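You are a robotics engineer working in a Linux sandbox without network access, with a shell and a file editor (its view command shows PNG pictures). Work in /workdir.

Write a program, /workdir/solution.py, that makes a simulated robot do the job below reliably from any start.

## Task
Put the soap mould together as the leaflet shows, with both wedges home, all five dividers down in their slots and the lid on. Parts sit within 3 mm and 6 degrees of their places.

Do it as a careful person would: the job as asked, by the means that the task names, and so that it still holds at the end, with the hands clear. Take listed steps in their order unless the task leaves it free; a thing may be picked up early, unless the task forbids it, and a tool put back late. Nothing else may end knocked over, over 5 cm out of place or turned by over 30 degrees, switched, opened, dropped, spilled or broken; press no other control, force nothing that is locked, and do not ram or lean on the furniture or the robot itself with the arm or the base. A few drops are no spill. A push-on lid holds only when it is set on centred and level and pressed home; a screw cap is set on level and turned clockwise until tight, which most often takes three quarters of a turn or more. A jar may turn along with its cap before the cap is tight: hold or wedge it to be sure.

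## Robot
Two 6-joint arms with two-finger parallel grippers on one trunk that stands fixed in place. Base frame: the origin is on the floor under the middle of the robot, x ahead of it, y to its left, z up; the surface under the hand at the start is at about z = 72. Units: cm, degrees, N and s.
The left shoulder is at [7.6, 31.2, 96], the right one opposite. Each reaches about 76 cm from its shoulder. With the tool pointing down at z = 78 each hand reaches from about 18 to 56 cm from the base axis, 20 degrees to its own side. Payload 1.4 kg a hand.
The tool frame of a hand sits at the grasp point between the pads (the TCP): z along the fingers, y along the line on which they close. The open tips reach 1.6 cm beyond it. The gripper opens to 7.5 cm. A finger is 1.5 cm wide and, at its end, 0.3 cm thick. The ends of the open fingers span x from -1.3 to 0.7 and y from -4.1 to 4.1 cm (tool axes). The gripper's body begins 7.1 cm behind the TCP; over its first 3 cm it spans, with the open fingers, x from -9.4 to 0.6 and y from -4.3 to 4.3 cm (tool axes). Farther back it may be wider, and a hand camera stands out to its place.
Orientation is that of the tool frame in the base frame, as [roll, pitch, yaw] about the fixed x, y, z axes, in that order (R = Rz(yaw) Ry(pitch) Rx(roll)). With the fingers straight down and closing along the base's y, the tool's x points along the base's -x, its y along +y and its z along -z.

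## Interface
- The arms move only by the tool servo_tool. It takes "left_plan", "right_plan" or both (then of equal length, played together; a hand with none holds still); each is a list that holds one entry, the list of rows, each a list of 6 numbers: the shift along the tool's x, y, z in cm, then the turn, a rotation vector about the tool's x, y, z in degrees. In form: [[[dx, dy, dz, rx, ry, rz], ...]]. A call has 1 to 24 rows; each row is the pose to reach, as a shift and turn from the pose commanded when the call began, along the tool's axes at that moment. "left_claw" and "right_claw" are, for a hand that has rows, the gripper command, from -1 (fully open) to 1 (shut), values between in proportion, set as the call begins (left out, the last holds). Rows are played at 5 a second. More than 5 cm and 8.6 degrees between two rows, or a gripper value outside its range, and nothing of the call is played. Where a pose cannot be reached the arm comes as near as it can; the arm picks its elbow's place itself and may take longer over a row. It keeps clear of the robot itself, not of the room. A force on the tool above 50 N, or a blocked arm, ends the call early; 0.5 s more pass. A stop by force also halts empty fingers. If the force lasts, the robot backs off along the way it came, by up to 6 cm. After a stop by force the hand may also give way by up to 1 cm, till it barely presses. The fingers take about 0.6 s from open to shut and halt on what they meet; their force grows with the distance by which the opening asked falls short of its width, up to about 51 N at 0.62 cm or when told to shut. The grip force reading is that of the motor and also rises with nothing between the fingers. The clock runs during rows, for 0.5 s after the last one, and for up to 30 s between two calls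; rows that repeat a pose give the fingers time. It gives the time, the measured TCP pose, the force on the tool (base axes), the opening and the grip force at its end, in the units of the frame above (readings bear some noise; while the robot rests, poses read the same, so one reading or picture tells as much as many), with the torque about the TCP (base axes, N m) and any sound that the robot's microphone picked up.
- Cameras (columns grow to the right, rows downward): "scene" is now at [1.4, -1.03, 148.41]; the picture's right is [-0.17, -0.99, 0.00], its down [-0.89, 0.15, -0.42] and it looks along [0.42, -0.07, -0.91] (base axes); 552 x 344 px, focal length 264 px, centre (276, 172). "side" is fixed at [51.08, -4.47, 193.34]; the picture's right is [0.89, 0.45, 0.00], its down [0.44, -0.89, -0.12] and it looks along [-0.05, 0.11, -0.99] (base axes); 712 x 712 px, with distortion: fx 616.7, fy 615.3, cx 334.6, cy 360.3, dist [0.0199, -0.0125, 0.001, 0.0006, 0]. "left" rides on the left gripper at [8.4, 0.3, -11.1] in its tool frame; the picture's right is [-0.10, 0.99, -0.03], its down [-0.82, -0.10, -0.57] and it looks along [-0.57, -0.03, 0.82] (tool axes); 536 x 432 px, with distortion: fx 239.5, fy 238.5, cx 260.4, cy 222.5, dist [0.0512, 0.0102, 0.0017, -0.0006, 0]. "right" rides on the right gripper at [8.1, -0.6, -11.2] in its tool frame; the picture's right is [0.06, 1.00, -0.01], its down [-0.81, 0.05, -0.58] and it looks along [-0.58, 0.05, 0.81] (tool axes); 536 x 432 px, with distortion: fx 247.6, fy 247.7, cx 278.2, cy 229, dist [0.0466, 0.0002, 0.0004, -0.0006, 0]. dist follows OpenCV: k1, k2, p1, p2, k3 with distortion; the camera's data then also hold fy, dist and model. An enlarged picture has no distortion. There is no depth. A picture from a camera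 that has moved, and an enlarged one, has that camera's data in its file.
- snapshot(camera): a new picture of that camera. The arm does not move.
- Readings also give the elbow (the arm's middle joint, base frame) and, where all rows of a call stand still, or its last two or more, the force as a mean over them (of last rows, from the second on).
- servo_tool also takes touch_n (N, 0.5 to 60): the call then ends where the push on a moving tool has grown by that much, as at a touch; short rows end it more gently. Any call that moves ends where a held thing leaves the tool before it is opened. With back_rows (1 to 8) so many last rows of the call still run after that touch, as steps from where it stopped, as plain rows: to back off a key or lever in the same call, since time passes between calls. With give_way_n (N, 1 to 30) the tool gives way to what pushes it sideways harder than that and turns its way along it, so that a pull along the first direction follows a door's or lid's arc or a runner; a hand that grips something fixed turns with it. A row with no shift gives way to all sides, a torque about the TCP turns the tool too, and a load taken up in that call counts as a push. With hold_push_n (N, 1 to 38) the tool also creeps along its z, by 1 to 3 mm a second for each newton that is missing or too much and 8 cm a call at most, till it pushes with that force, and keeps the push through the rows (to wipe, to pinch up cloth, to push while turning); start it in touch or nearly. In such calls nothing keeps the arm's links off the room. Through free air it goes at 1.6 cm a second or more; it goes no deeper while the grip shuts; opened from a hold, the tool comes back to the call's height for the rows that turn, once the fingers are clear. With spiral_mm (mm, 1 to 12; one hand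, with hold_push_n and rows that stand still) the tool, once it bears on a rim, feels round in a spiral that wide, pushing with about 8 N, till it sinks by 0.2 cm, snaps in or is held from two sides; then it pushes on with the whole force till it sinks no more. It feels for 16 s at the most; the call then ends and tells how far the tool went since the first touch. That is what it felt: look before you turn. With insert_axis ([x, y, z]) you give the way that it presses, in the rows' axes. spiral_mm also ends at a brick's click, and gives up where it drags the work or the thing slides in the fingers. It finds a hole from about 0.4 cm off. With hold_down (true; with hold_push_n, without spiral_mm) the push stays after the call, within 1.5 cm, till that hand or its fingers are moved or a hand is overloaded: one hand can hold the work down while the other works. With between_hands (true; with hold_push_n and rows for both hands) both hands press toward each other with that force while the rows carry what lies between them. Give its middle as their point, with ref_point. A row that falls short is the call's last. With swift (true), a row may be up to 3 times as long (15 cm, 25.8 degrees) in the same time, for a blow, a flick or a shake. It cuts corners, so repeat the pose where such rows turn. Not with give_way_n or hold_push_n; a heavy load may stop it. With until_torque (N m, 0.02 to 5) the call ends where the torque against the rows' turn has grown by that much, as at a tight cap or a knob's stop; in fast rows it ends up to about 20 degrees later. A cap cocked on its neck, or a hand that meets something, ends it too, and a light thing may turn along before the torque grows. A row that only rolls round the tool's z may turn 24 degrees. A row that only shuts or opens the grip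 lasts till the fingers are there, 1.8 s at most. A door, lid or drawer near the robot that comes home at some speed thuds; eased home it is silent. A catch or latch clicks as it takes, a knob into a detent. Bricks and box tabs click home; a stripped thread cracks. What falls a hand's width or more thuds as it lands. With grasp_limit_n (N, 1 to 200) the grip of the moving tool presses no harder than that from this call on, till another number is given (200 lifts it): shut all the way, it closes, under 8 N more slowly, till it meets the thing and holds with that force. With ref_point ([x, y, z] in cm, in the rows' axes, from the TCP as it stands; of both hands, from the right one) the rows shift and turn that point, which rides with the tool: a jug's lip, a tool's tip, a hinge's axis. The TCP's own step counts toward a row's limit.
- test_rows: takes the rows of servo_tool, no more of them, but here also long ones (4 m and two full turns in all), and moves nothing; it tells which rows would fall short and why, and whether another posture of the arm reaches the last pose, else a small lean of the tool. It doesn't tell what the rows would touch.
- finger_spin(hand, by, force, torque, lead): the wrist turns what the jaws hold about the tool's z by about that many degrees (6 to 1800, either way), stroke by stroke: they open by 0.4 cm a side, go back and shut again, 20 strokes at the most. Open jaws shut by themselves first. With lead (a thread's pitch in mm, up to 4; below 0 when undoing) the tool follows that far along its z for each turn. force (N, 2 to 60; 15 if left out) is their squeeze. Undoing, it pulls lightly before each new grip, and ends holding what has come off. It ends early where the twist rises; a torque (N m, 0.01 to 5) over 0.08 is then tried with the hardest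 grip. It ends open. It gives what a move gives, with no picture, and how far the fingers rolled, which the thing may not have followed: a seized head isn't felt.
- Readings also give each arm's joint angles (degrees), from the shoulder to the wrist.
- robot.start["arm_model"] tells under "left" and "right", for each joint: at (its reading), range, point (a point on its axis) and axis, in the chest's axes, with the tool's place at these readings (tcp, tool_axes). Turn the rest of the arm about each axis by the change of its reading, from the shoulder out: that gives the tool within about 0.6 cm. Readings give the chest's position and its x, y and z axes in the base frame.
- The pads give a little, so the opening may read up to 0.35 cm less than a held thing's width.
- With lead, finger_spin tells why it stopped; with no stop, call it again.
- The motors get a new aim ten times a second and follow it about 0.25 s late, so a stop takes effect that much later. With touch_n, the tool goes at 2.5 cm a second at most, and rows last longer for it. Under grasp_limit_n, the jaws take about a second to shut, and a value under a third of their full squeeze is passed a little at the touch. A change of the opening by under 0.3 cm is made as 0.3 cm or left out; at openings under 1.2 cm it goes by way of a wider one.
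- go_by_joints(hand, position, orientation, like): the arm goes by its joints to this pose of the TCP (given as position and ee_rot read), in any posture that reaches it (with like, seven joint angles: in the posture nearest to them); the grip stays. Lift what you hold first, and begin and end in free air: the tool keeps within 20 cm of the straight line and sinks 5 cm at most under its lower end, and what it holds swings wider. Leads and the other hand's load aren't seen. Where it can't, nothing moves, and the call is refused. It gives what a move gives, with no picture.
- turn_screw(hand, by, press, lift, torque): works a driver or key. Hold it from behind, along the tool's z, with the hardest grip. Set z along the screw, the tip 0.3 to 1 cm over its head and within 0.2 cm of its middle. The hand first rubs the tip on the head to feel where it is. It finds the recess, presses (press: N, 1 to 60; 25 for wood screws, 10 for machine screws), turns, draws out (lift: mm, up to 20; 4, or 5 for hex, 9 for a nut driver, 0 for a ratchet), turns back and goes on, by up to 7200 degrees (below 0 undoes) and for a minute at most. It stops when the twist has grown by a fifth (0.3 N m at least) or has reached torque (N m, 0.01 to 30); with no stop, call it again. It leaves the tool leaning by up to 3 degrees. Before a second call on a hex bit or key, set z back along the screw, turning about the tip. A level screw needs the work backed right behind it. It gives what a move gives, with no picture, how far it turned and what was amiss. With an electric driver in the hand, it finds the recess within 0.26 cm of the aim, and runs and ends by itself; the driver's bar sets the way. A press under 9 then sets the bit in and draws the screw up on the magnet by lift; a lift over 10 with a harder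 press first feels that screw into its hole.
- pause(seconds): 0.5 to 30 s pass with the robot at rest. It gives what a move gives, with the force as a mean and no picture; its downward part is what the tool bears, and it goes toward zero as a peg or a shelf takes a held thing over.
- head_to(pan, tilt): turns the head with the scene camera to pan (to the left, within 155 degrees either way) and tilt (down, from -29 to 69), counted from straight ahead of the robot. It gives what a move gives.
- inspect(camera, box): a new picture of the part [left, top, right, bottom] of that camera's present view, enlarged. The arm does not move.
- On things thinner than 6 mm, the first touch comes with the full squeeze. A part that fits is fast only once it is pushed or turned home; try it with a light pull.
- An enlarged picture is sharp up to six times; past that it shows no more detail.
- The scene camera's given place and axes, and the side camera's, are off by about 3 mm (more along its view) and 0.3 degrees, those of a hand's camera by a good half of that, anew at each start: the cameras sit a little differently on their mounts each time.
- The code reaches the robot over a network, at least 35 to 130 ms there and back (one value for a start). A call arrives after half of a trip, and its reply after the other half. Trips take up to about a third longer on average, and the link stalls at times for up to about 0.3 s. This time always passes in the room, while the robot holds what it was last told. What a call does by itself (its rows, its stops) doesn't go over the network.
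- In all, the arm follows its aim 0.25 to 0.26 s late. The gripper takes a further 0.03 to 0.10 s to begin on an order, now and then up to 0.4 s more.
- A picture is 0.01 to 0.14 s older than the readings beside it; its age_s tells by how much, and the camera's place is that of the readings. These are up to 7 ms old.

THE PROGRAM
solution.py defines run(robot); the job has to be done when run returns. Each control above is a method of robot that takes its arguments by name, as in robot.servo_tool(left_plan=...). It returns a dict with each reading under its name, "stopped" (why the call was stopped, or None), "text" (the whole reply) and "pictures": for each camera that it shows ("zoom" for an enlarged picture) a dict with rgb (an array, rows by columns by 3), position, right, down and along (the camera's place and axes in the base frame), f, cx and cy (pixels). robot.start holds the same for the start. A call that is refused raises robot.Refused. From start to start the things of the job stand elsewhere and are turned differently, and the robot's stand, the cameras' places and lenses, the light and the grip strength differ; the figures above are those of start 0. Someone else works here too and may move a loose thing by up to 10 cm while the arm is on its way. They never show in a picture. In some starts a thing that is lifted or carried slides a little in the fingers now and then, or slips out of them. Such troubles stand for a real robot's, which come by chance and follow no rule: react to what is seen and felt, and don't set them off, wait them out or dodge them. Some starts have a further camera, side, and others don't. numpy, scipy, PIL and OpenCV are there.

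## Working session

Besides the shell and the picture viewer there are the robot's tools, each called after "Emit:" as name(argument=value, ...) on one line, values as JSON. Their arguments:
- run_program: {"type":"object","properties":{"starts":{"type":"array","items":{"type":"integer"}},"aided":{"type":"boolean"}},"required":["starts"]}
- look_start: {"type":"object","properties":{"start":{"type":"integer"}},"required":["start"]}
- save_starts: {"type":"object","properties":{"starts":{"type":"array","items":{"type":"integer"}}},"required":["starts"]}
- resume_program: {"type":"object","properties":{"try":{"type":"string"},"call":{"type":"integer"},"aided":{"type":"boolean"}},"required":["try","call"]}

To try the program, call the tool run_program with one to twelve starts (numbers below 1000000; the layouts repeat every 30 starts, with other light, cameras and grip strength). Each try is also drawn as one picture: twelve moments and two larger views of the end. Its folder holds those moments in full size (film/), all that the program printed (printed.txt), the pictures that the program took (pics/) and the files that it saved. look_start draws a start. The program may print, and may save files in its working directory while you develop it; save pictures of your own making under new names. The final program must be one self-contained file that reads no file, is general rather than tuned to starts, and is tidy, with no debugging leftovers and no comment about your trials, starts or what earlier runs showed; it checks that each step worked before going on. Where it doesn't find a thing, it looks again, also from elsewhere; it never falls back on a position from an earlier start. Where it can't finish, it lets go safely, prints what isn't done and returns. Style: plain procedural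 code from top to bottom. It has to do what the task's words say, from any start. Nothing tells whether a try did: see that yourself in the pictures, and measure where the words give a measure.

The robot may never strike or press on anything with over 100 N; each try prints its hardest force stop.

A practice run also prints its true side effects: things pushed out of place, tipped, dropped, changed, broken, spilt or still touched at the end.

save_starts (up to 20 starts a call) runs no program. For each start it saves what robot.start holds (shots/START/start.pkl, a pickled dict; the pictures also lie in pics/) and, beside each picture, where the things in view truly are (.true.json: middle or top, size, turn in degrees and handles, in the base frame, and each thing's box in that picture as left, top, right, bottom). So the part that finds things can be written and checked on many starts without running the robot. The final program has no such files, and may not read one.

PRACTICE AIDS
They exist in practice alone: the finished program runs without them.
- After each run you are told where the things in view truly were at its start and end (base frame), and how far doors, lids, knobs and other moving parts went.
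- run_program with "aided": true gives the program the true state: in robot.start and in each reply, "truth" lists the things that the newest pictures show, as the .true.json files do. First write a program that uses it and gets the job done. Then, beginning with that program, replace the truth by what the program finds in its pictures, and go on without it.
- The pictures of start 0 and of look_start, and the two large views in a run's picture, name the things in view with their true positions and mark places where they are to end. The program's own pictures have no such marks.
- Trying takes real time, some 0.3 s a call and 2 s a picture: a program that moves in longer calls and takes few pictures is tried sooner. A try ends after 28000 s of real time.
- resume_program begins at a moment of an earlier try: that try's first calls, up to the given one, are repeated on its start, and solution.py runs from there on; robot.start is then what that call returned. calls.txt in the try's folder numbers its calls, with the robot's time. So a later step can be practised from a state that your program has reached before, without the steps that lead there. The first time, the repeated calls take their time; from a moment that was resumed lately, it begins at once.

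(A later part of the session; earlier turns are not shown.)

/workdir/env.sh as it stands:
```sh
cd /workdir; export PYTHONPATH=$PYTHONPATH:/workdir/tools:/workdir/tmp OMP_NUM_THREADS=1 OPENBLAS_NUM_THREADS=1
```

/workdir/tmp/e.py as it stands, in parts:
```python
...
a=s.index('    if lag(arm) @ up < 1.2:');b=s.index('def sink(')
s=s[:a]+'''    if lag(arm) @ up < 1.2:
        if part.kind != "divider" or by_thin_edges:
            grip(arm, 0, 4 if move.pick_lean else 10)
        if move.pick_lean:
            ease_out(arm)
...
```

Emit:
run_program(starts=[200,201,202,203,204,205])

```text
start 200: the program ran to its end; ended at 699 s after 572 calls; force stops 0; side effects: none; picture: runs/035_start200/film.png
truly, at the start (base frame, cm): slotted side middle [56.4, 22.4, 72.2], turned 97.0 degrees; slotted side middle [50.4, 21.6, 72.2], turned 97.0 degrees; end board middle [39.2, 26.7, 71.6], turned 97.0 degrees; end board middle [39.9, 21.2, 71.6], turned 97.0 degrees; divider middle [44.1, -22.9, 71.6], turned 89.0 degrees; divider middle [45.0, -29.2, 71.6], turned 97.0 degrees; divider middle [45.3, -34.6, 71.6], turned 95.0 degrees; divider middle [45.9, -39.5, 71.6], turned 106.0 degrees; divider middle [46.1, -43.5, 71.6], turned 90.0 degrees; wedge middle [45.9, 16.1, 70.2], turned -38.0 degrees; wedge middle [44.8, 9.2, 71.3], turned -133.0 degrees; mould lid middle [61.4, -40.4, 71.0], turned -62.0 degrees; roll-on deodorant middle [51.8, -60.1, 73.2], turned -108.0 degrees; mould board middle [49.5, -6.2, 69.9], turned -83.0 degrees
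truly, at the end (base frame, cm): slotted side middle [50.8, -6.0, 73.8], turned 97.0 degrees; slotted side middle [60.2, -4.9, 73.8], turned -83.0 degrees; end board middle [54.4, 3.6, 74.3], turned 97.0 degrees; end board middle [56.7, -14.5, 74.3], turned -83.0 degrees; divider middle [55.2, -2.5, 74.3], turned 97.0 degrees; divider middle [56.3, -11.2, 74.3], turned 97.0 degrees; divider middle [55.9, -8.3, 74.3], turned 97.0 degrees; divider middle [54.8, 0.3, 74.3], turned 97.0 degrees; divider middle [55.6, -5.5, 74.3], turned 97.0 degrees; wedge middle [49.6, -12.7, 72.9], turned -83.0 degrees; wedge middle [47.9, 0.1, 72.9], turned -83.0 degrees; mould lid middle [55.6, -5.4, 78.3], turned -83.0 degrees; mould leaflet middle [72.3, 34.4, 81.1], turned -82.0 degrees; roll-on deodorant middle [51.8, -60.1, 73.2], turned -108.0 degrees

start 201: the program ran to its end; ended at 732 s after 590 calls; force stops 0; side effects: none; picture: runs/035_start201/film.png
truly, at the start (base frame, cm): slotted side middle [55.1, 15.9, 75.2], turned 87.0 degrees; slotted side middle [49.5, 16.2, 75.2], turned 87.0 degrees; end board middle [39.8, 22.8, 74.7], turned 87.0 degrees; end board middle [39.6, 17.6, 74.7], turned 87.0 degrees; divider middle [37.2, -24.3, 74.7], turned 90.0 degrees; divider middle [35.8, -30.3, 74.7], turned 87.0 degrees; divider middle [35.7, -34.3, 74.7], turned 87.0 degrees; divider middle [34.7, -36.7, 74.7], turned 92.0 degrees; divider middle [34.8, -43.6, 74.7], turned 80.0 degrees; wedge middle [38.9, 11.0, 74.4], turned -93.0 degrees; wedge middle [44.1, 12.9, 73.2], turned -111.0 degrees; mould lid middle [55.4, -45.2, 74.0], turned -60.0 degrees; mould board middle [44.0, -9.7, 73.0], turned -93.0 degrees; mould base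 middle [49.6, -9.9, 74.4], turned -93.0 degrees
truly, at the end (base frame, cm): slotted side middle [45.3, -9.7, 76.8], turned 87.0 degrees; slotted side middle [54.2, -10.2, 76.8], turned -93.0 degrees; end board middle [49.2, -18.6, 77.3], turned -93.0 degrees; end board middle [50.2, -1.3, 77.3], turned 87.0 degrees; divider middle [50.0, -4.5, 77.3], turned 87.0 degrees; divider middle [49.6, -12.7, 77.3], turned 87.0 degrees; divider middle [49.8, -9.9, 77.3], turned 87.0 degrees; divider middle [49.9, -7.2, 77.3], turned 87.0 degrees; divider middle [49.5, -15.4, 77.3], turned 87.0 degrees; wedge middle [43.6, -3.5, 75.9], turned -92.0 degrees; wedge middle [43.0, -15.7, 75.9], turned -93.0 degrees; mould lid middle [49.7, -9.8, 81.2], turned -93.0 degrees; mould board middle [44.0, -9.7, 73.0], turned -93.0 degrees; mould base middle [49.7, -9.9, 74.4], turned -93.0 degrees

start 202: the program ran to its end; ended at 750 s after 617 calls; force stops 0; side effects: none; picture: runs/035_start202/film.png
truly, at the start (base frame, cm): slotted side middle [50.4, 44.3, 74.6], turned 105.0 degrees; slotted side middle [44.6, 42.7, 74.6], turned 105.0 degrees; end board middle [32.8, 46.3, 74.0], turned 105.0 degrees; end board middle [34.2, 41.0, 74.0], turned 105.0 degrees; divider middle [45.3, -6.0, 74.0], turned 105.0 degrees; divider middle [45.8, -8.2, 74.0], turned 105.0 degrees; divider middle [46.8, -12.2, 74.0], turned 105.0 degrees; divider middle [48.1, -14.1, 74.0], turned 102.0 degrees; divider middle [49.0, -20.3, 74.0], turned 105.0 degrees; wedge middle [35.7, 34.2, 73.7], turned -75.0 degrees; wedge middle [40.9, 16.0, 72.6], turned 99.0 degrees; mould lid middle [70.8, -5.7, 73.3], turned -38.0 degrees; mould board middle [47.3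, 15.1, 72.4], turned -75.0 degrees; mould base middle [53.1, 16.6, 73.7], turned -75.0 degrees
truly, at the end (base frame, cm): slotted side middle [48.5, 15.5, 76.1], turned 105.0 degrees; slotted side middle [57.6, 17.9, 76.1], turned -75.0 degrees; end board middle [55.5, 7.9, 76.7], turned 105.0 degrees; end board middle [50.8, 25.5, 76.7], turned 105.0 degrees; divider middle [51.7, 22.3, 76.7], turned 105.0 degrees; divider middle [52.4, 19.5, 76.7], turned 105.0 degrees; divider middle [53.9, 13.9, 76.7], turned 105.0 degrees; divider middle [54.6, 11.1, 76.7], turned 105.0 degrees; divider middle [53.1, 16.7, 76.7], turned 105.0 degrees; wedge middle [44.9, 21.1, 75.3], turned -75.0 degrees; wedge middle [48.2, 8.7, 75.3], turned -75.0 degrees; mould lid middle [53.2, 16.6, 80.6], turned -75.0 degrees

start 203: the program ran to its end; ended at 931 s after 737 calls; force stops 0; side effects: none; picture: runs/035_start203/film.png
truly, at the start (base frame, cm): slotted side middle [65.6, 22.7, 78.4], turned 90.0 degrees; slotted side middle [60.1, 22.7, 78.4], turned 90.0 degrees; end board middle [50.3, 28.6, 77.8], turned 90.0 degrees; end board middle [50.4, 23.6, 77.8], turned 90.0 degrees; divider middle [47.3, -17.3, 77.8], turned 96.0 degrees; divider middle [47.9, -24.8, 77.8], turned 80.0 degrees; divider middle [48.0, -29.2, 77.8], turned 97.0 degrees; divider middle [49.4, -31.1, 77.8], turned 90.0 degrees; divider middle [49.4, -35.0, 77.8], turned 90.0 degrees; wedge middle [55.5, 13.1, 76.3], turned 117.0 degrees; wedge middle [50.1, 12.0, 77.5], turned -90.0 degrees; mould lid middle [62.7, -29.2, 77.2], turned -95.0 degrees; toothpaste tube middle [59.0, -52.4, 81.5], turned -144.0 degrees
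truly, at the end (base frame, cm): slotted side middle [57.3, -2.7, 80.0], turned 90.0 degrees; slotted side middle [66.0, -2.7, 80.0], turned -90.0 degrees; end board middle [61.7, -11.2, 80.6], turned 90.0 degrees; end board middle [61.7, 5.7, 80.6], turned 90.0 degrees; divider middle [61.7, 2.6, 80.6], turned 90.0 degrees; divider middle [61.7, 0.0, 80.6], turned 90.0 degrees; divider middle [61.7, -8.0, 80.6], turned 90.0 degrees; divider middle [61.7, -5.4, 80.6], turned 90.0 degrees; divider middle [61.7, -2.7, 80.6], turned 90.0 degrees; wedge middle [55.3, -8.7, 79.1], turned -90.0 degrees; wedge middle [55.3, 3.2, 79.1], turned -90.0 degrees; mould lid middle [61.8, -2.7, 84.6], turned -90.0 degrees; toothpaste tube middle [59.0, -52.4, 81.5], turned -144.0 degrees

start 204: the program ran to its end; ended at 878 s after 684 calls; force stops 0; side effects: none; picture: runs/035_start204/film.png
truly, at the start (base frame, cm): slotted side middle [61.9, 14.8, 78.0], turned 82.0 degrees; slotted side middle [56.0, 15.6, 78.0], turned 82.0 degrees; end board middle [46.5, 23.4, 77.4], turned 82.0 degrees; end board middle [45.8, 18.0, 77.4], turned 82.0 degrees; divider middle [38.1, -27.8, 77.4], turned 82.0 degrees; divider middle [37.8, -33.4, 77.4], turned 79.0 degrees; divider middle [36.0, -37.6, 77.4], turned 71.0 degrees; divider middle [36.4, -40.2, 77.4], turned 82.0 degrees; divider middle [35.7, -42.4, 77.4], turned 72.0 degrees; wedge middle [44.5, 11.1, 77.1], turned -98.0 degrees; wedge middle [49.4, 3.9, 75.5], turned 78.0 degrees; mould lid middle [58.6, -42.2, 76.8], turned -9.0 degrees; mould board middle [47.9, -11.0, 75.8], turned -98.0 degrees; mould base middle [53.8, -11.8, 77.1], turned -98.0 degrees; toothpaste tube middle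 [37.3, 47.8, 81.1], turned -138.0 degrees
truly, at the end (base frame, cm): slotted side middle [49.3, -11.1, 79.5], turned 82.0 degrees; slotted side middle [58.6, -12.4, 79.5], turned -98.0 degrees; end board middle [52.7, -20.8, 80.1], turned 82.0 degrees; end board middle [55.2, -2.7, 80.1], turned 82.0 degrees; divider middle [54.4, -8.9, 80.1], turned 82.0 degrees; divider middle [53.6, -14.6, 80.1], turned 81.0 degrees; divider middle [54.8, -6.0, 80.1], turned 82.0 degrees; divider middle [53.2, -17.5, 80.1], turned 82.0 degrees; divider middle [54.0, -11.8, 80.1], turned 82.0 degrees; wedge middle [48.1, -4.5, 78.6], turned -98.0 degrees; wedge middle [46.4, -17.2, 78.6], turned -98.0 degrees; mould lid middle [54.1, -11.6, 83.9], turned 82.0 degrees; toothpaste tube middle [37.3, 47.8, 81.1], turned -138.0 degrees

start 205: the program ran to its end; ended at 856 s after 668 calls; force stops 0; side effects: none; picture: runs/035_start205/film.png
truly, at the start (base frame, cm): slotted side middle [58.9, 36.9, 73.5], turned 95.0 degrees; slotted side middle [53.0, 36.3, 73.5], turned 95.0 degrees; end board middle [42.2, 41.7, 72.9], turned 95.0 degrees; end board middle [42.7, 36.3, 72.9], turned 95.0 degrees; divider middle [47.2, -7.2, 72.9], turned 88.0 degrees; divider middle [46.5, -15.4, 72.9], turned 93.0 degrees; divider middle [46.3, -17.3, 72.9], turned 95.0 degrees; divider middle [46.3, -19.8, 72.9], turned 92.0 degrees; divider middle [47.0, -25.5, 72.9], turned 95.0 degrees; wedge middle [45.3, 26.9, 72.6], turned -96.0 degrees; wedge middle [50.2, 26.4, 71.1], turned 50.0 degrees; mould lid middle [68.3, -16.6, 72.4], turned 27.0 degrees; mould board middle [51.2, 9.1, 71.3], turned -85.0 degrees; mould leaflet middle [75.3, 50.3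, 82.6], turned -84.0 degrees; mould base middle [57.0, 9.6, 72.6], turned -85.0 degrees
truly, at the end (base frame, cm): slotted side middle [52.5, 9.2, 75.0], turned 95.0 degrees; slotted side middle [61.7, 10.1, 75.0], turned -85.0 degrees; end board middle [56.3, 18.6, 75.5], turned 96.0 degrees; end board middle [57.9, 0.7, 75.5], turned 96.0 degrees; divider middle [56.6, 15.3, 75.5], turned 96.0 degrees; divider middle [56.8, 12.5, 75.5], turned 96.0 degrees; divider middle [57.4, 6.8, 75.5], turned 96.0 degrees; divider middle [57.1, 9.7, 75.5], turned 96.0 degrees; divider middle [57.7, 4.0, 75.5], turned 96.0 degrees; wedge middle [49.8, 15.4, 74.1], turned -85.0 degrees; wedge middle [51.0, 2.8, 74.1], turned -85.0 degrees; mould lid middle [57.3, 9.7, 79.2], turned 95.0 degrees
```

```bash
. /workdir/env.sh; cd /workdir; md5sum solution.py bak/final_035.py; ls runs | tail -8; ls runs/035_start204 runs/035_start204/film; for r in runs/035_*; do echo "$r: [$(cat $r/printed.txt)]"; done; tail -5 runs/035_start204/calls.txt | cut -c1-200
```

```text
f2ac6414d57dd2a9f715ed882657c435  solution.py
f2ac6414d57dd2a9f715ed882657c435  bak/final_035.py
034_start45
034_start87
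035_start200
035_start201
035_start202
035_start203
035_start204
035_start205
runs/035_start204:
calls.txt
film
film.png
pics
printed.txt
solution.py

runs/035_start204/film:
00_0s.png
01_27s.png
02_97s.png
03_125s.png
04_157s.png
05_198s.png
06_279s.png
07_347s.png
08_437s.png
09_544s.png
10_748s.png
11_878s.png
runs/035_start200: []
runs/035_start201: []
runs/035_start202: []
runs/035_start203: []
runs/035_start204: []
runs/035_start205: []
680 874.1 s inspect
681 877.8 s servo_tool
682 877.9 s inspect
683 878.1 s inspect
684 878.4 s inspect
```

View /workdir/runs/035_start204/film.png

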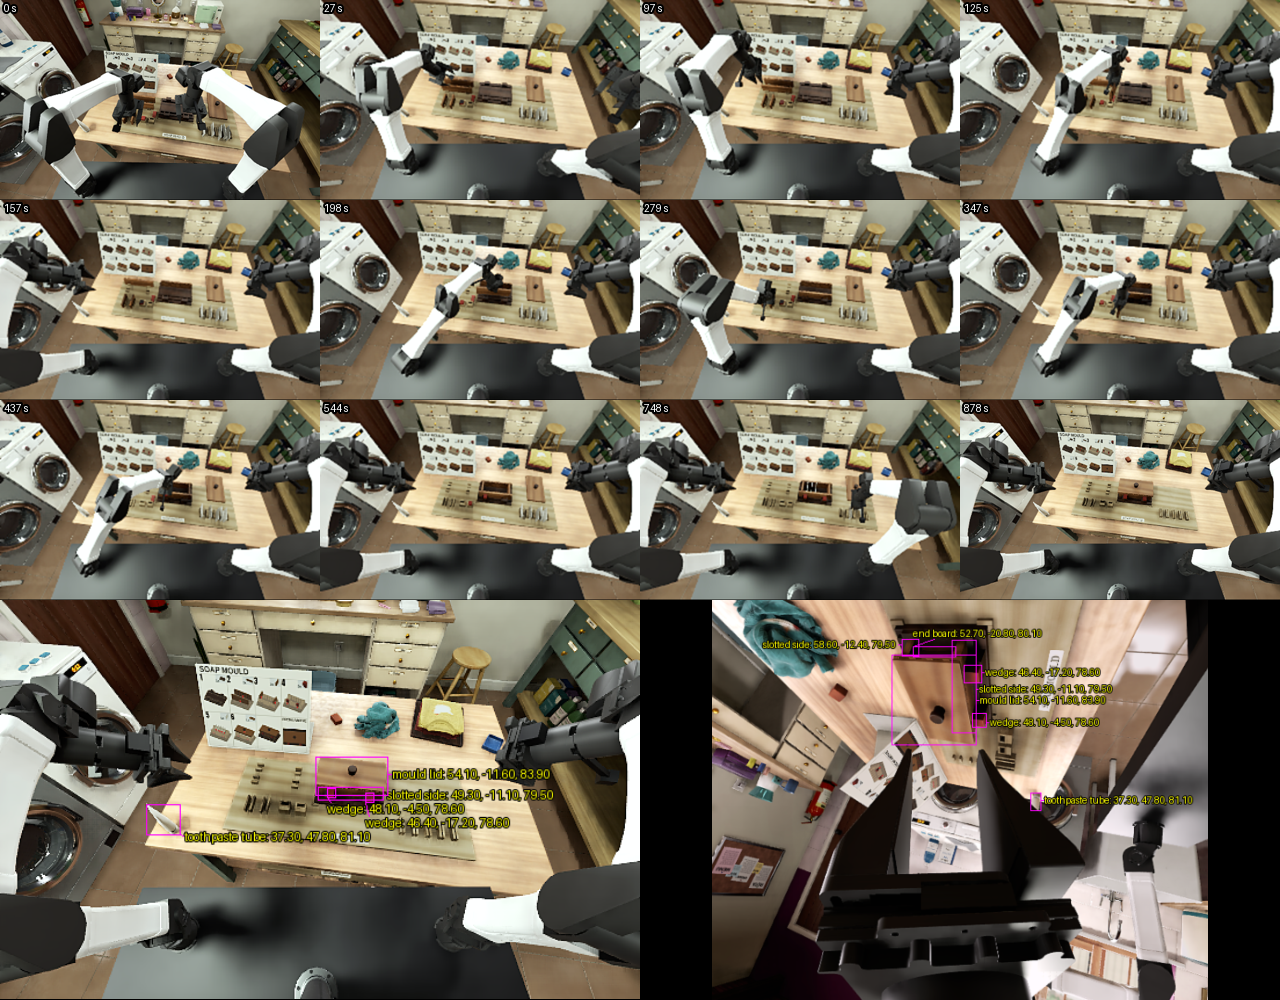

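Emit:
run_program(starts=[206,207,208,209,210,211])

```text
start 206: the program ran to its end; ended at 796 s after 616 calls; force stops 0; side effects: none; picture: runs/036_start206/film.png
truly, at the start (base frame, cm): slotted side middle [49.0, 39.9, 70.7], turned 103.0 degrees; slotted side middle [43.5, 38.7, 70.7], turned 103.0 degrees; end board middle [32.6, 39.5, 70.2], turned 103.0 degrees; end board middle [33.7, 37.3, 70.2], turned 103.0 degrees; divider middle [42.3, -5.3, 70.2], turned 103.0 degrees; divider middle [44.0, -6.9, 70.2], turned 97.0 degrees; divider middle [42.4, -12.3, 70.2], turned 106.0 degrees; divider middle [44.0, -15.0, 70.2], turned 93.0 degrees; divider middle [45.8, -20.6, 70.2], turned 103.0 degrees; wedge middle [37.8, 19.4, 68.6], turned 109.0 degrees; wedge middle [41.6, 29.3, 68.6], turned 173.0 degrees; mould lid middle [62.8, -15.1, 69.6], turned -22.0 degrees; cotton bud box middle [57.4, -41.3, 71.2], turned 109.0 degrees; mould board middle [45.3, 12.7, 68.5], turned -77.0 degrees; mould base middle [50.7, 13.9, 69.9], turned -77.0 degrees
truly, at the end (base frame, cm): slotted side middle [46.4, 13.0, 72.3], turned 103.0 degrees; slotted side middle [55.0, 15.0, 72.3], turned -77.0 degrees; end board middle [52.7, 5.6, 72.9], turned 103.0 degrees; end board middle [48.8, 22.3, 72.9], turned 103.0 degrees; divider middle [49.5, 19.3, 72.9], turned 103.0 degrees; divider middle [50.1, 16.6, 72.9], turned 103.0 degrees; divider middle [52.0, 8.7, 72.9], turned 103.0 degrees; divider middle [50.7, 14.0, 72.9], turned 103.0 degrees; divider middle [51.3, 11.4, 72.9], turned 103.0 degrees; wedge middle [45.9, 6.6, 71.4], turned -77.0 degrees; wedge middle [43.1, 18.5, 71.4], turned -77.0 degrees; mould lid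 middle [50.8, 14.0, 76.8], turned -77.0 degrees; cotton bud box middle [57.4, -41.3, 71.2], turned 109.0 degrees; mould leaflet middle [63.7, 54.8, 79.6], turned -77.0 degrees; mould base middle [50.7, 13.9, 69.9], turned -77.0 degrees; mould board middle [45.3, 12.7, 68.5], turned -77.0 degrees

start 207: the program ran to its end; ended at 973 s after 751 calls; force stops 0; side effects: none; picture: runs/036_start207/film.png
truly, at the start (base frame, cm): slotted side middle [67.8, 23.7, 79.2], turned 90.0 degrees; slotted side middle [62.2, 23.7, 79.2], turned 90.0 degrees; end board middle [52.5, 29.8, 78.6], turned 90.0 degrees; end board middle [52.4, 24.7, 78.6], turned 90.0 degrees; divider middle [49.5, -16.1, 78.6], turned 76.0 degrees; divider middle [51.6, -21.3, 78.6], turned 89.0 degrees; divider middle [51.2, -25.1, 78.6], turned 89.0 degrees; divider middle [51.9, -28.1, 78.6], turned 88.0 degrees; divider middle [50.7, -34.3, 78.6], turned 90.0 degrees; wedge middle [56.5, 19.3, 77.2], turned 136.0 degrees; wedge middle [51.8, 1.3, 77.2], turned -84.0 degrees; mould lid middle [69.3, -31.4, 78.1], turned 167.0 degrees; toothpaste tube middle [50.2, -55.4, 82.4], turned -72.0 degrees; mould board middle [57.9, -1.9, 77.0], turned -90.0 degrees; shampoo flask middle [63.7, -56.0, 80.6], turned -116.0 degrees; mould base middle [63.5, -1.9, 78.3], turned -90.0 degrees
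truly, at the end (base frame, cm): slotted side middle [56.7, -1.8, 80.7], turned 92.0 degrees; slotted side middle [65.5, -1.5, 80.7], turned -87.0 degrees; end board middle [61.5, -10.1, 81.3], turned -88.0 degrees; end board middle [60.8, 6.9, 81.3], turned 92.0 degrees; divider middle [60.9, 3.8, 81.3], turned 92.0 degrees; divider middle [61.1, -1.6, 81.3], turned 92.0 degrees; divider middle [61.3, -4.3, 81.3], turned 92.0 degrees; divider middle [61.0, 1.1, 81.3], turned 92.0 degrees; divider middle [61.4, -7.0, 81.3], turned 92.0 degrees; wedge middle [55.1, -7.9, 79.9], turned -87.0 degrees; wedge middle [54.5, 4.2, 79.9], turned -87.0 degrees; mould lid middle [61.2, -1.6, 85.2], turned 92.0 degrees; toothpaste tube middle [50.2, -55.4, 82.4], turned -72.0 degrees; shampoo flask middle [63.7, -56.0, 80.6], turned -116.0 degrees

start 208: the program ran to its end; ended at 854 s after 661 calls; force stops 0; side effects: none; picture: runs/036_start208/film.png
truly, at the start (base frame, cm): slotted side middle [47.9, 26.8, 72.6], turned 103.0 degrees; slotted side middle [42.3, 25.5, 72.6], turned 103.0 degrees; end board middle [31.0, 29.3, 72.0], turned 103.0 degrees; end board middle [32.2, 24.1, 72.0], turned 103.0 degrees; divider middle [40.9, -17.9, 72.0], turned 104.0 degrees; divider middle [42.1, -23.6, 72.0], turned 103.0 degrees; divider middle [42.0, -29.3, 72.0], turned 90.0 degrees; divider middle [43.9, -31.5, 72.0], turned 103.0 degrees; divider middle [44.5, -37.8, 72.0], turned 114.0 degrees; wedge middle [39.6, 18.5, 70.6], turned -89.0 degrees; wedge middle [34.8, 7.2, 70.6], turned -9.0 degrees; mould lid middle [65.2, -30.5, 71.3], turned 121.0 degrees; limescale remover spray bottle middle [43.6, -56.2, 82.5], turned 87.0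 degrees; mould board middle [44.2, -1.2, 70.4], turned -77.0 degrees; mould base middle [49.8, 0.1, 71.7], turned -77.0 degrees
truly, at the end (base frame, cm): slotted side middle [54.1, 1.2, 74.1], turned -77.0 degrees; slotted side middle [45.3, -0.8, 74.1], turned 104.0 degrees; end board middle [51.8, -8.3, 74.7], turned -77.0 degrees; end board middle [47.8, 8.8, 74.7], turned 103.0 degrees; divider middle [49.1, 3.0, 74.7], turned 103.0 degrees; divider middle [51.1, -5.2, 74.7], turned 103.0 degrees; divider middle [49.8, 0.2, 74.7], turned 103.0 degrees; divider middle [50.4, -2.5, 74.7], turned 103.0 degrees; divider middle [48.4, 5.6, 74.7], turned 103.0 degrees; wedge middle [44.8, -7.3, 73.3], turned -78.0 degrees; wedge middle [41.9, 4.8, 73.3], turned -77.0 degrees; mould lid middle [49.8, 0.2, 78.5], turned 103.0 degrees; limescale remover spray bottle middle [43.6, -56.2, 82.5], turned 87.0 degrees; mould leaflet middle [64.4, 43.2, 81.5], turned -78.0 degrees
truly, parts that move: brown carton back wall turns from 90 (shut) to 0 (open) degrees: 178 at the start, 178 to 178 on the way, 178 at the end; brown carton back bottom flap turns from 90 (shut) to 0 (open) degrees: 0 at the start, 0 to 0 on the way, 0 at the end

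start 209: the program ran to its end; ended at 832 s after 646 calls; force stops 0; side effects: none; picture: runs/036_start209/film.png
truly, at the start (base frame, cm): slotted side middle [62.9, 22.8, 73.0], turned 85.0 degrees; slotted side middle [57.1, 23.3, 73.0], turned 85.0 degrees; end board middle [47.4, 30.6, 72.4], turned 85.0 degrees; end board middle [46.9, 25.2, 72.4], turned 85.0 degrees; divider middle [41.9, -18.4, 72.4], turned 77.0 degrees; divider middle [40.6, -25.5, 72.4], turned 75.0 degrees; divider middle [40.7, -28.1, 72.4], turned 85.0 degrees; divider middle [39.8, -30.8, 72.4], turned 93.0 degrees; divider middle [39.9, -36.3, 72.4], turned 85.0 degrees; wedge middle [50.2, 20.1, 70.9], turned 105.0 degrees; wedge middle [42.3, -4.3, 70.9], turned 12.0 degrees; mould lid middle [53.7, -34.2, 71.8], turned 89.0 degrees; roll-on deodorant middle [38.7, 52.9, 73.9], turned -44.0 degrees; shampoo flask middle [44.6, -62.3, 74.5], turned 90.0 degrees
truly, at the end (base frame, cm): slotted side middle [51.6, -3.2, 74.5], turned 85.0 degrees; slotted side middle [60.8, -4.0, 74.5], turned -95.0 degrees; end board middle [55.4, -12.5, 75.1], turned 85.0 degrees; end board middle [57.1, 5.3, 75.1], turned 85.0 degrees; divider middle [56.8, 2.0, 75.1], turned 85.0 degrees; divider middle [56.5, -0.8, 75.1], turned 85.0 degrees; divider middle [55.7, -9.3, 75.1], turned 85.0 degrees; divider middle [56.0, -6.5, 75.1], turned 85.0 degrees; divider middle [56.3, -3.6, 75.1], turned 85.0 degrees; wedge middle [50.2, 3.4, 73.6], turned -95.0 degrees; wedge middle [49.0, -9.3, 73.6], turned -96.0 degrees; mould lid middle [56.3, -3.6, 79.1], turned 85.0 degrees; roll-on deodorant middle [38.7, 52.9, 73.9], turned -44.0 degrees; shampoo flask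 middle [44.6, -62.3, 74.5], turned 90.0 degrees

start 210: the program ran to its end; ended at 819 s after 633 calls; force stops 0; side effects: none; picture: runs/036_start210/film.png
truly, at the start (base frame, cm): slotted side middle [60.6, 25.6, 76.2], turned 91.0 degrees; slotted side middle [54.8, 25.5, 76.2], turned 91.0 degrees; end board middle [44.6, 31.7, 75.7], turned 91.0 degrees; end board middle [44.7, 26.4, 75.7], turned 91.0 degrees; divider middle [42.5, -17.3, 75.7], turned 89.0 degrees; divider middle [44.7, -20.8, 75.7], turned 91.0 degrees; divider middle [45.8, -25.5, 75.7], turned 87.0 degrees; divider middle [44.0, -30.7, 75.7], turned 91.0 degrees; divider middle [44.3, -36.9, 75.7], turned 102.0 degrees; wedge middle [45.0, -3.0, 73.8], turned 6.0 degrees; wedge middle [47.0, 22.0, 75.4], turned -111.0 degrees; mould lid middle [64.1, -35.1, 75.1], turned -141.0 degrees; mould board middle [50.9, -1.0, 74.1], turned -89.0 degrees; roll-on deodorant middle [35.5, 46.4, 77.4], turned 59.0 degrees; mould base middle [56.6, -1.0, 75.4], turned -89.0 degrees
truly, at the end (base frame, cm): slotted side middle [52.1, -1.0, 77.7], turned 91.0 degrees; slotted side middle [61.2, -1.0, 77.7], turned -89.0 degrees; end board middle [56.6, 7.9, 78.3], turned 90.0 degrees; end board middle [56.7, -9.8, 78.3], turned 90.0 degrees; divider middle [56.7, -3.8, 78.3], turned 90.0 degrees; divider middle [56.7, 1.8, 78.3], turned 90.0 degrees; divider middle [56.7, -1.0, 78.3], turned 90.0 degrees; divider middle [56.8, -6.5, 78.3], turned 90.0 degrees; divider middle [56.6, 4.6, 78.3], turned 90.0 degrees; wedge middle [50.2, -7.3, 76.9], turned -89.0 degrees; wedge middle [50.0, 5.2, 76.9], turned -89.0 degrees; mould lid middle [56.8, -0.9,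 82.0], turned -89.0 degrees; roll-on deodorant middle [35.5, 46.4, 77.4], turned 59.0 degrees

start 211: the program ran to its end; ended at 773 s after 637 calls; force stops 0; side effects: none; picture: runs/036_start211/film.png
truly, at the start (base frame, cm): slotted side middle [46.5, 26.3, 72.2], turned 103.0 degrees; slotted side middle [40.9, 24.9, 72.2], turned 103.0 degrees; end board middle [29.6, 28.7, 71.6], turned 103.0 degrees; end board middle [30.8, 23.6, 71.6], turned 103.0 degrees; divider middle [39.3, -18.9, 71.6], turned 107.0 degrees; divider middle [40.6, -24.4, 71.6], turned 103.0 degrees; divider middle [41.1, -30.3, 71.6], turned 97.0 degrees; divider middle [42.4, -32.3, 71.6], turned 103.0 degrees; divider middle [43.3, -36.2, 71.6], turned 103.0 degrees; wedge middle [38.6, 16.2, 70.2], turned 168.0 degrees; wedge middle [34.3, 5.5, 70.2], turned 142.0 degrees; mould lid middle [66.8, -20.9, 70.7], turned -95.0 degrees; mould board middle [42.7, -1.9, 70.0], turned -77.0 degrees; mould base middle [48.4, -0.6, 71.3], turned -77.0 degrees; mould leaflet middle [62.5, 42.3, 81.1], turned -75.0 degrees; cedar block middle [73.9, 17.8, 68.9], turned 103.0 degrees
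truly, at the end (base frame, cm): slotted side middle [52.8, 0.5, 73.7], turned -77.0 degrees; slotted side middle [43.9, -1.6, 73.7], turned 103.0 degrees; end board middle [50.4, -9.2, 74.3], turned -77.0 degrees; end board middle [46.4, 8.0, 74.3], turned 103.0 degrees; divider middle [49.1, -3.2, 74.3], turned 103.0 degrees; divider middle [48.4, -0.6, 74.3], turned 103.0 degrees; divider middle [47.2, 4.9, 74.3], turned 103.0 degrees; divider middle [47.8, 2.2, 74.3], turned 103.0 degrees; divider middle [49.7, -6.0, 74.3], turned 103.0 degrees; wedge middle [40.6, 4.0, 72.9], turned -77.0 degrees; wedge middle [43.4, -8.1, 72.9], turned -77.0 degrees; mould lid middle [48.4, -0.4, 78.2], turned -77.0 degrees; mould leaflet middle [62.5, 42.3, 81.1], turned -75.0 degrees
```

```bash
. /workdir/env.sh; cd /workdir; md5sum solution.py runs/03[56]_*/solution.py | awk '{print $1}' | sort | uniq -c
for r in runs/03[56]_*; do echo "$r: printed [$(cat $r/printed.txt)] $(awk '{$1="";$2="";$3="";print}' $r/calls.txt | sort | uniq -c | tr -s ' ' | tr '\n' ';' | cut -c1-400)"; done
python - <<'E'
import numpy as np
# true end poses as reported: sides(2), end boards(2), dividers(5), wedges(2), lid ; last = a side's turn, and a side's z in its rack
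D={200:([[50.8,-6.0,73.8],[60.2,-4.9,73.8],[54.4,3.6,74.3],[56.7,-14.5,74.3],[55.2,-2.5,74.3],[56.3,-11.2,74.3],[55.9,-8.3,74.3],[54.8,0.3,74.3],[55.6,-5.5,74.3],[49.6,-12.7,72.9],[47.9,0.1,72.9],[55.6,-5.4,78.3]],97),
201:([[45.3,-9.7,76.8],[54.2,-10.2,76.8],[49.2,-18.6,77.3],[50.2,-1.3,77.3],[50.0,-4.5,77.3],[49.6,-12.7,77.3],[49.8,-9.9,77.3],[49.9,-7.2,77.3],[49.5,-15.4,77.3],[43.6,-3.5,75.9],[43.0,-15.7,75.9],[49.7,-9.8,81.2]],87),
202:([[48.5,15.5,76.1],[57.6,17.9,76.1],[55.5,7.9,76.7],[50.8,25.5,76.7],[51.7,22.3,76.7],[52.4,19.5,76.7],[53.9,13.9,76.7],[54.6,11.1,76.7],[53.1,16.7,76.7],[44.9,21.1,75.3],[48.2,8.7,75.3],[53.2,16.6,80.6]],105),
203:([[57.3,-2.7,80.0],[66.0,-2.7,80.0],[61.7,-11.2,80.6],[61.7,5.7,80.6],[61.7,2.6,80.6],[61.7,0.0,80.6],[61.7,-8.0,80.6],[61.7,-5.4,80.6],[61.7,-2.7,80.6],[55.3,-8.7,79.1],[55.3,3.2,79.1],[61.8,-2.7,84.6]],90),
204:([[49.3,-11.1,79.5],[58.6,-12.4,79.5],[52.7,-20.8,80.1],[55.2,-2.7,80.1],[54.4,-8.9,80.1],[53.6,-14.6,80.1],[54.8,-6.0,80.1],[53.2,-17.5,80.1],[54.0,-11.8,80.1],[48.1,-4.5,78.6],[46.4,-17.2,78.6],[54.1,-11.6,83.9]],82),
205:([[52.5,9.2,75.0],[61.7,10.1,75.0],[56.3,18.6,75.5],[57.9,0.7,75.5],[56.6,15.3,75.5],[56.8,12.5,75.5],[57.4,6.8,75.5],[57.1,9.7,75.5],[57.7,4.0,75.5],[49.8,15.4,74.1],[51.0,2.8,74.1],[57.3,9.7,79.2]],95),
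206:([[46.4,13.0,72.3],[55.0,15.0,72.3],[52.7,5.6,72.9],[48.8,22.3,72.9],[49.5,19.3,72.9],[50.1,16.6,72.9],[52.0,8.7,72.9],[50.7,14.0,72.9],[51.3,11.4,72.9],[45.9,6.6,71.4],[43.1,18.5,71.4],[50.8,14.0,76.8]],103),
207:([[56.7,-1.8,80.7],[65.5,-1.5,80.7],[61.5,-10.1,81.3],[60.8,6.9,81.3],[60.9,3.8,81.3],[61.1,-1.6,81.3],[61.3,-4.3,81.3],[61.0,1.1,81.3],[61.4,-7.0,81.3],[55.1,-7.9,79.9],[54.5,4.2,79.9],[61.2,-1.6,85.2]],92),
208:([[54.1,1.2,74.1],[45.3,-0.8,74.1],[51.8,-8.3,74.7],[47.8,8.8,74.7],[49.1,3.0,74.7],[51.1,-5.2,74.7],[49.8,0.2,74.7],[50.4,-2.5,74.7],[48.4,5.6,74.7],[44.8,-7.3,73.3],[41.9,4.8,73.3],[49.8,0.2,78.5]],103),
209:([[51.6,-3.2,74.5],[60.8,-4.0,74.5],[55.4,-12.5,75.1],[57.1,5.3,75.1],[56.8,2.0,75.1],[56.5,-0.8,75.1],[55.7,-9.3,75.1],[56.0,-6.5,75.1],[56.3,-3.6,75.1],[50.2,3.4,73.6],[49.0,-9.3,73.6],[56.3,-3.6,79.1]],85),
210:([[52.1,-1.0,77.7],[61.2,-1.0,77.7],[56.6,7.9,78.3],[56.7,-9.8,78.3],[56.7,-3.8,78.3],[56.7,1.8,78.3],[56.7,-1.0,78.3],[56.8,-6.5,78.3],[56.6,4.6,78.3],[50.2,-7.3,76.9],[50.0,5.2,76.9],[56.8,-0.9,82.0]],91),
211:([[52.8,0.5,73.7],[43.9,-1.6,73.7],[50.4,-9.2,74.3],[46.4,8.0,74.3],[49.1,-3.2,74.3],[48.4,-0.6,74.3],[47.2,4.9,74.3],[47.8,2.2,74.3],[49.7,-6.0,74.3],[40.6,4.0,72.9],[43.4,-8.1,72.9],[48.4,-0.4,78.2]],103)}
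N=np.array([(0,4.56,4.6),(0,-4.535,4.6),(-8.847,.012,5.19),(8.847,.012,5.19)]+[(2.794*i,.012,5.19) for i in range(-2,3)]+[(-6.288,-6.52,3.71),(6.288,-6.52,3.71),(0,.012,9.05)])
names='s s e e d d d d d w w l'.split()
for k,(P,yaw) in D.items():
    P=np.array(P);c=P[:,0]+1j*P[:,1];n=N[:,0]+1j*N[:,1]
    loc=(c-c[:9].mean())*np.exp(-1j*np.radians(yaw-180))
    idx=[min((j for j in range(12) if names[j]==names[i]),key=lambda j:abs(n[j]-loc[i])) for i in range(12)]
    assert len(set(idx))==12
    A=np.c_[n[idx],np.ones(12)];r=c-A@np.linalg.lstsq(A[:11],c[:11],rcond=None)[0]
    dz=P[:,2]-N[idx,2];dz-=np.median(dz);e=np.hypot(abs(r),dz)
    print(k,'worst %s %.1f mm'%(names[e.argmax()],10*e.max()),' max dz %.1f mm'%(10*abs(dz).max()))
E
```

```text
     13 f2ac6414d57dd2a9f715ed882657c435
runs/035_start200: printed []  1 head_to; 261 inspect; 310 servo_tool;
runs/035_start201: printed []  1 head_to; 273 inspect; 316 servo_tool;
runs/035_start202: printed []  1 head_to; 293 inspect; 323 servo_tool;
runs/035_start203: printed []  1 head_to; 336 inspect; 400 servo_tool;
runs/035_start204: printed []  1 head_to; 326 inspect; 357 servo_tool;
runs/035_start205: printed []  1 head_to; 317 inspect; 350 servo_tool;
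runs/036_start206: printed []  1 head_to; 288 inspect; 327 servo_tool;
runs/036_start207: printed []  1 head_to; 335 inspect; 415 servo_tool;
runs/036_start208: printed []  1 head_to; 304 inspect; 356 servo_tool;
runs/036_start209: printed []  1 go_by_joints; 1 head_to; 294 inspect; 350 servo_tool;
runs/036_start210: printed []  1 head_to; 297 inspect; 335 servo_tool;
runs/036_start211: printed []  1 head_to; 301 inspect; 335 servo_tool;
200 worst l 1.6 mm  max dz 1.4 mm
201 worst l 1.5 mm  max dz 0.9 mm
202 worst w 1.5 mm  max dz 0.8 mm
203 worst l 2.0 mm  max dz 1.4 mm
204 worst l 2.1 mm  max dz 0.6 mm
205 worst l 2.6 mm  max dz 1.6 mm
206 worst l 1.0 mm  max dz 0.4 mm
207 worst w 1.1 mm  max dz 0.8 mm
208 worst w 1.1 mm  max dz 0.8 mm
209 worst l 1.5 mm  max dz 1.4 mm
210 worst l 2.2 mm  max dz 1.6 mm
211 worst l 1.6 mm  max dz 0.8 mm
```

View /workdir/runs/036_start207/film.png

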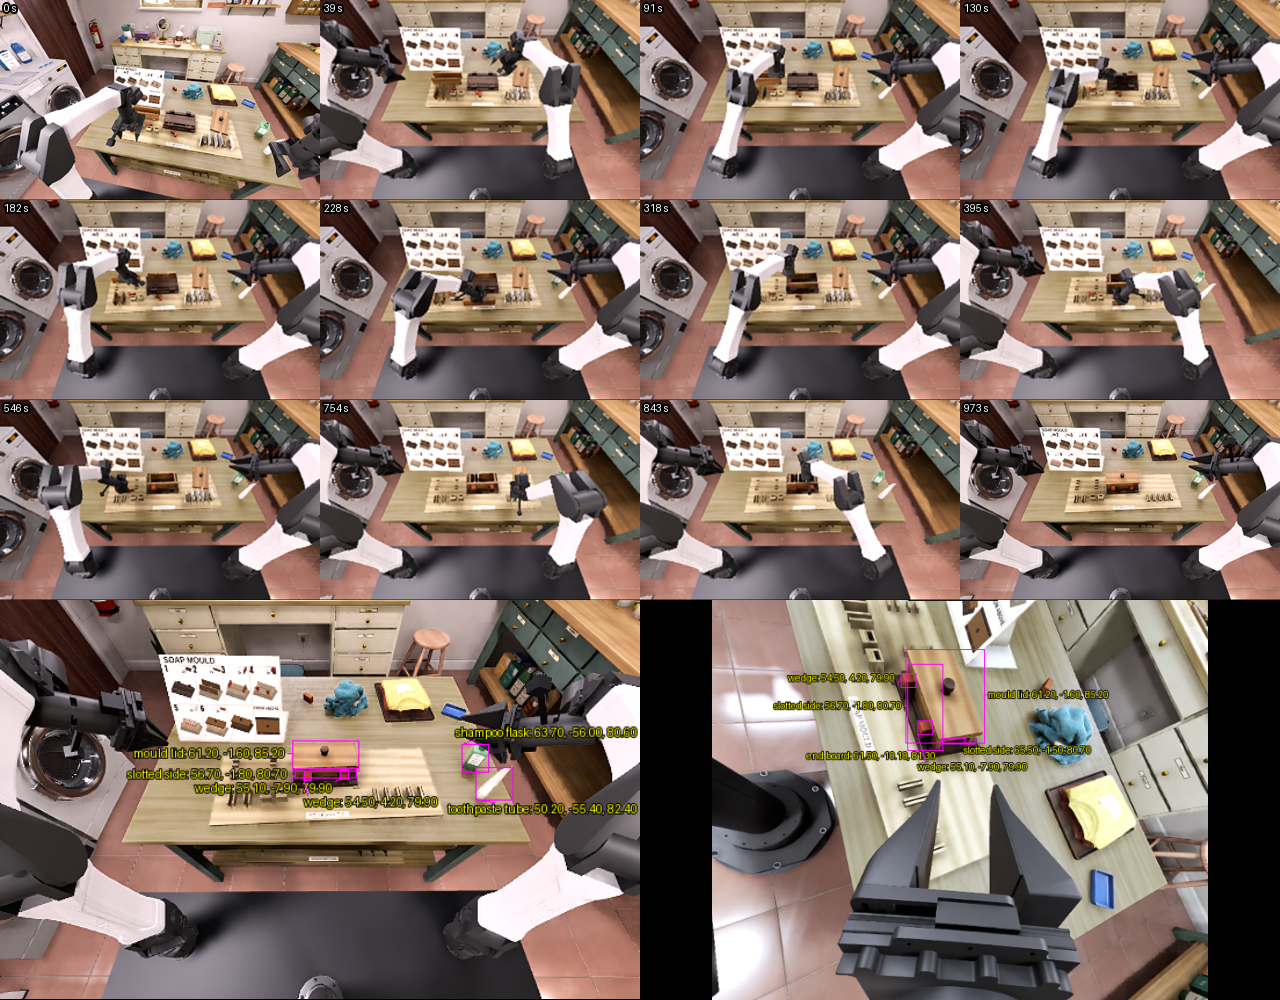

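```bash
. /workdir/env.sh; cd /workdir; r=runs/036_start209; n=$(grep -n go_by_joints $r/calls.txt | cut -d: -f1); sed -n "$((n-16)),$((n+14))p" $r/calls.txt | tr '\n' ';'; echo; k=$(head -$n $r/calls.txt | grep -c inspect); echo "pictures before: $k"; ls $r/pics | head -6; ls $r/pics | wc -l
python - $k <<'E'
import sys,glob,cv2,numpy as np,os
k=int(sys.argv[1]);fs=sorted(f for f in glob.glob('/workdir/runs/036_start209/pics/*') if f.endswith(('.png','.jpg')) and 'zoom' in f)
print(len(fs))
sel=fs[k-5:k+7];ims=[]
for f in sel:
    im=cv2.resize(cv2.imread(f),(420,330));cv2.putText(im,os.path.basename(f),(5,18),0,0.55,(0,255,255),2);ims.append(im)
cv2.imwrite('/workdir/tmp/a.png',np.vstack([np.hstack(ims[i:i+4]) for i in (0,4,8)]))
E
```

```text
364 505.8 s servo_tool;365 506.0 s inspect;366 506.2 s inspect;367 506.5 s inspect;368 507.8 s servo_tool;369 509.2 s servo_tool;370 509.3 s inspect;371 511.1 s servo_tool;372 513.1 s servo_tool;373 514.3 s servo_tool;374 515.3 s servo_tool;375 516.9 s servo_tool;376 517.9 s servo_tool;377 518.0 s inspect;378 518.2 s inspect;379 518.5 s inspect;380 519.7 s go_by_joints;381 524.2 s servo_tool;382 525.9 s servo_tool;383 526.0 s inspect;384 526.3 s inspect;385 526.5 s inspect;386 527.9 s servo_tool;387 529.0 s servo_tool;388 531.1 s servo_tool;389 532.1 s servo_tool;390 533.9 s servo_tool;391 534.9 s servo_tool;392 535.0 s inspect;393 539.1 s servo_tool;394 540.6 s servo_tool;
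pictures before: 169
000_left.json
000_left.png
000_right.json
000_right.png
000_scene.json
000_scene.png
596
294
```

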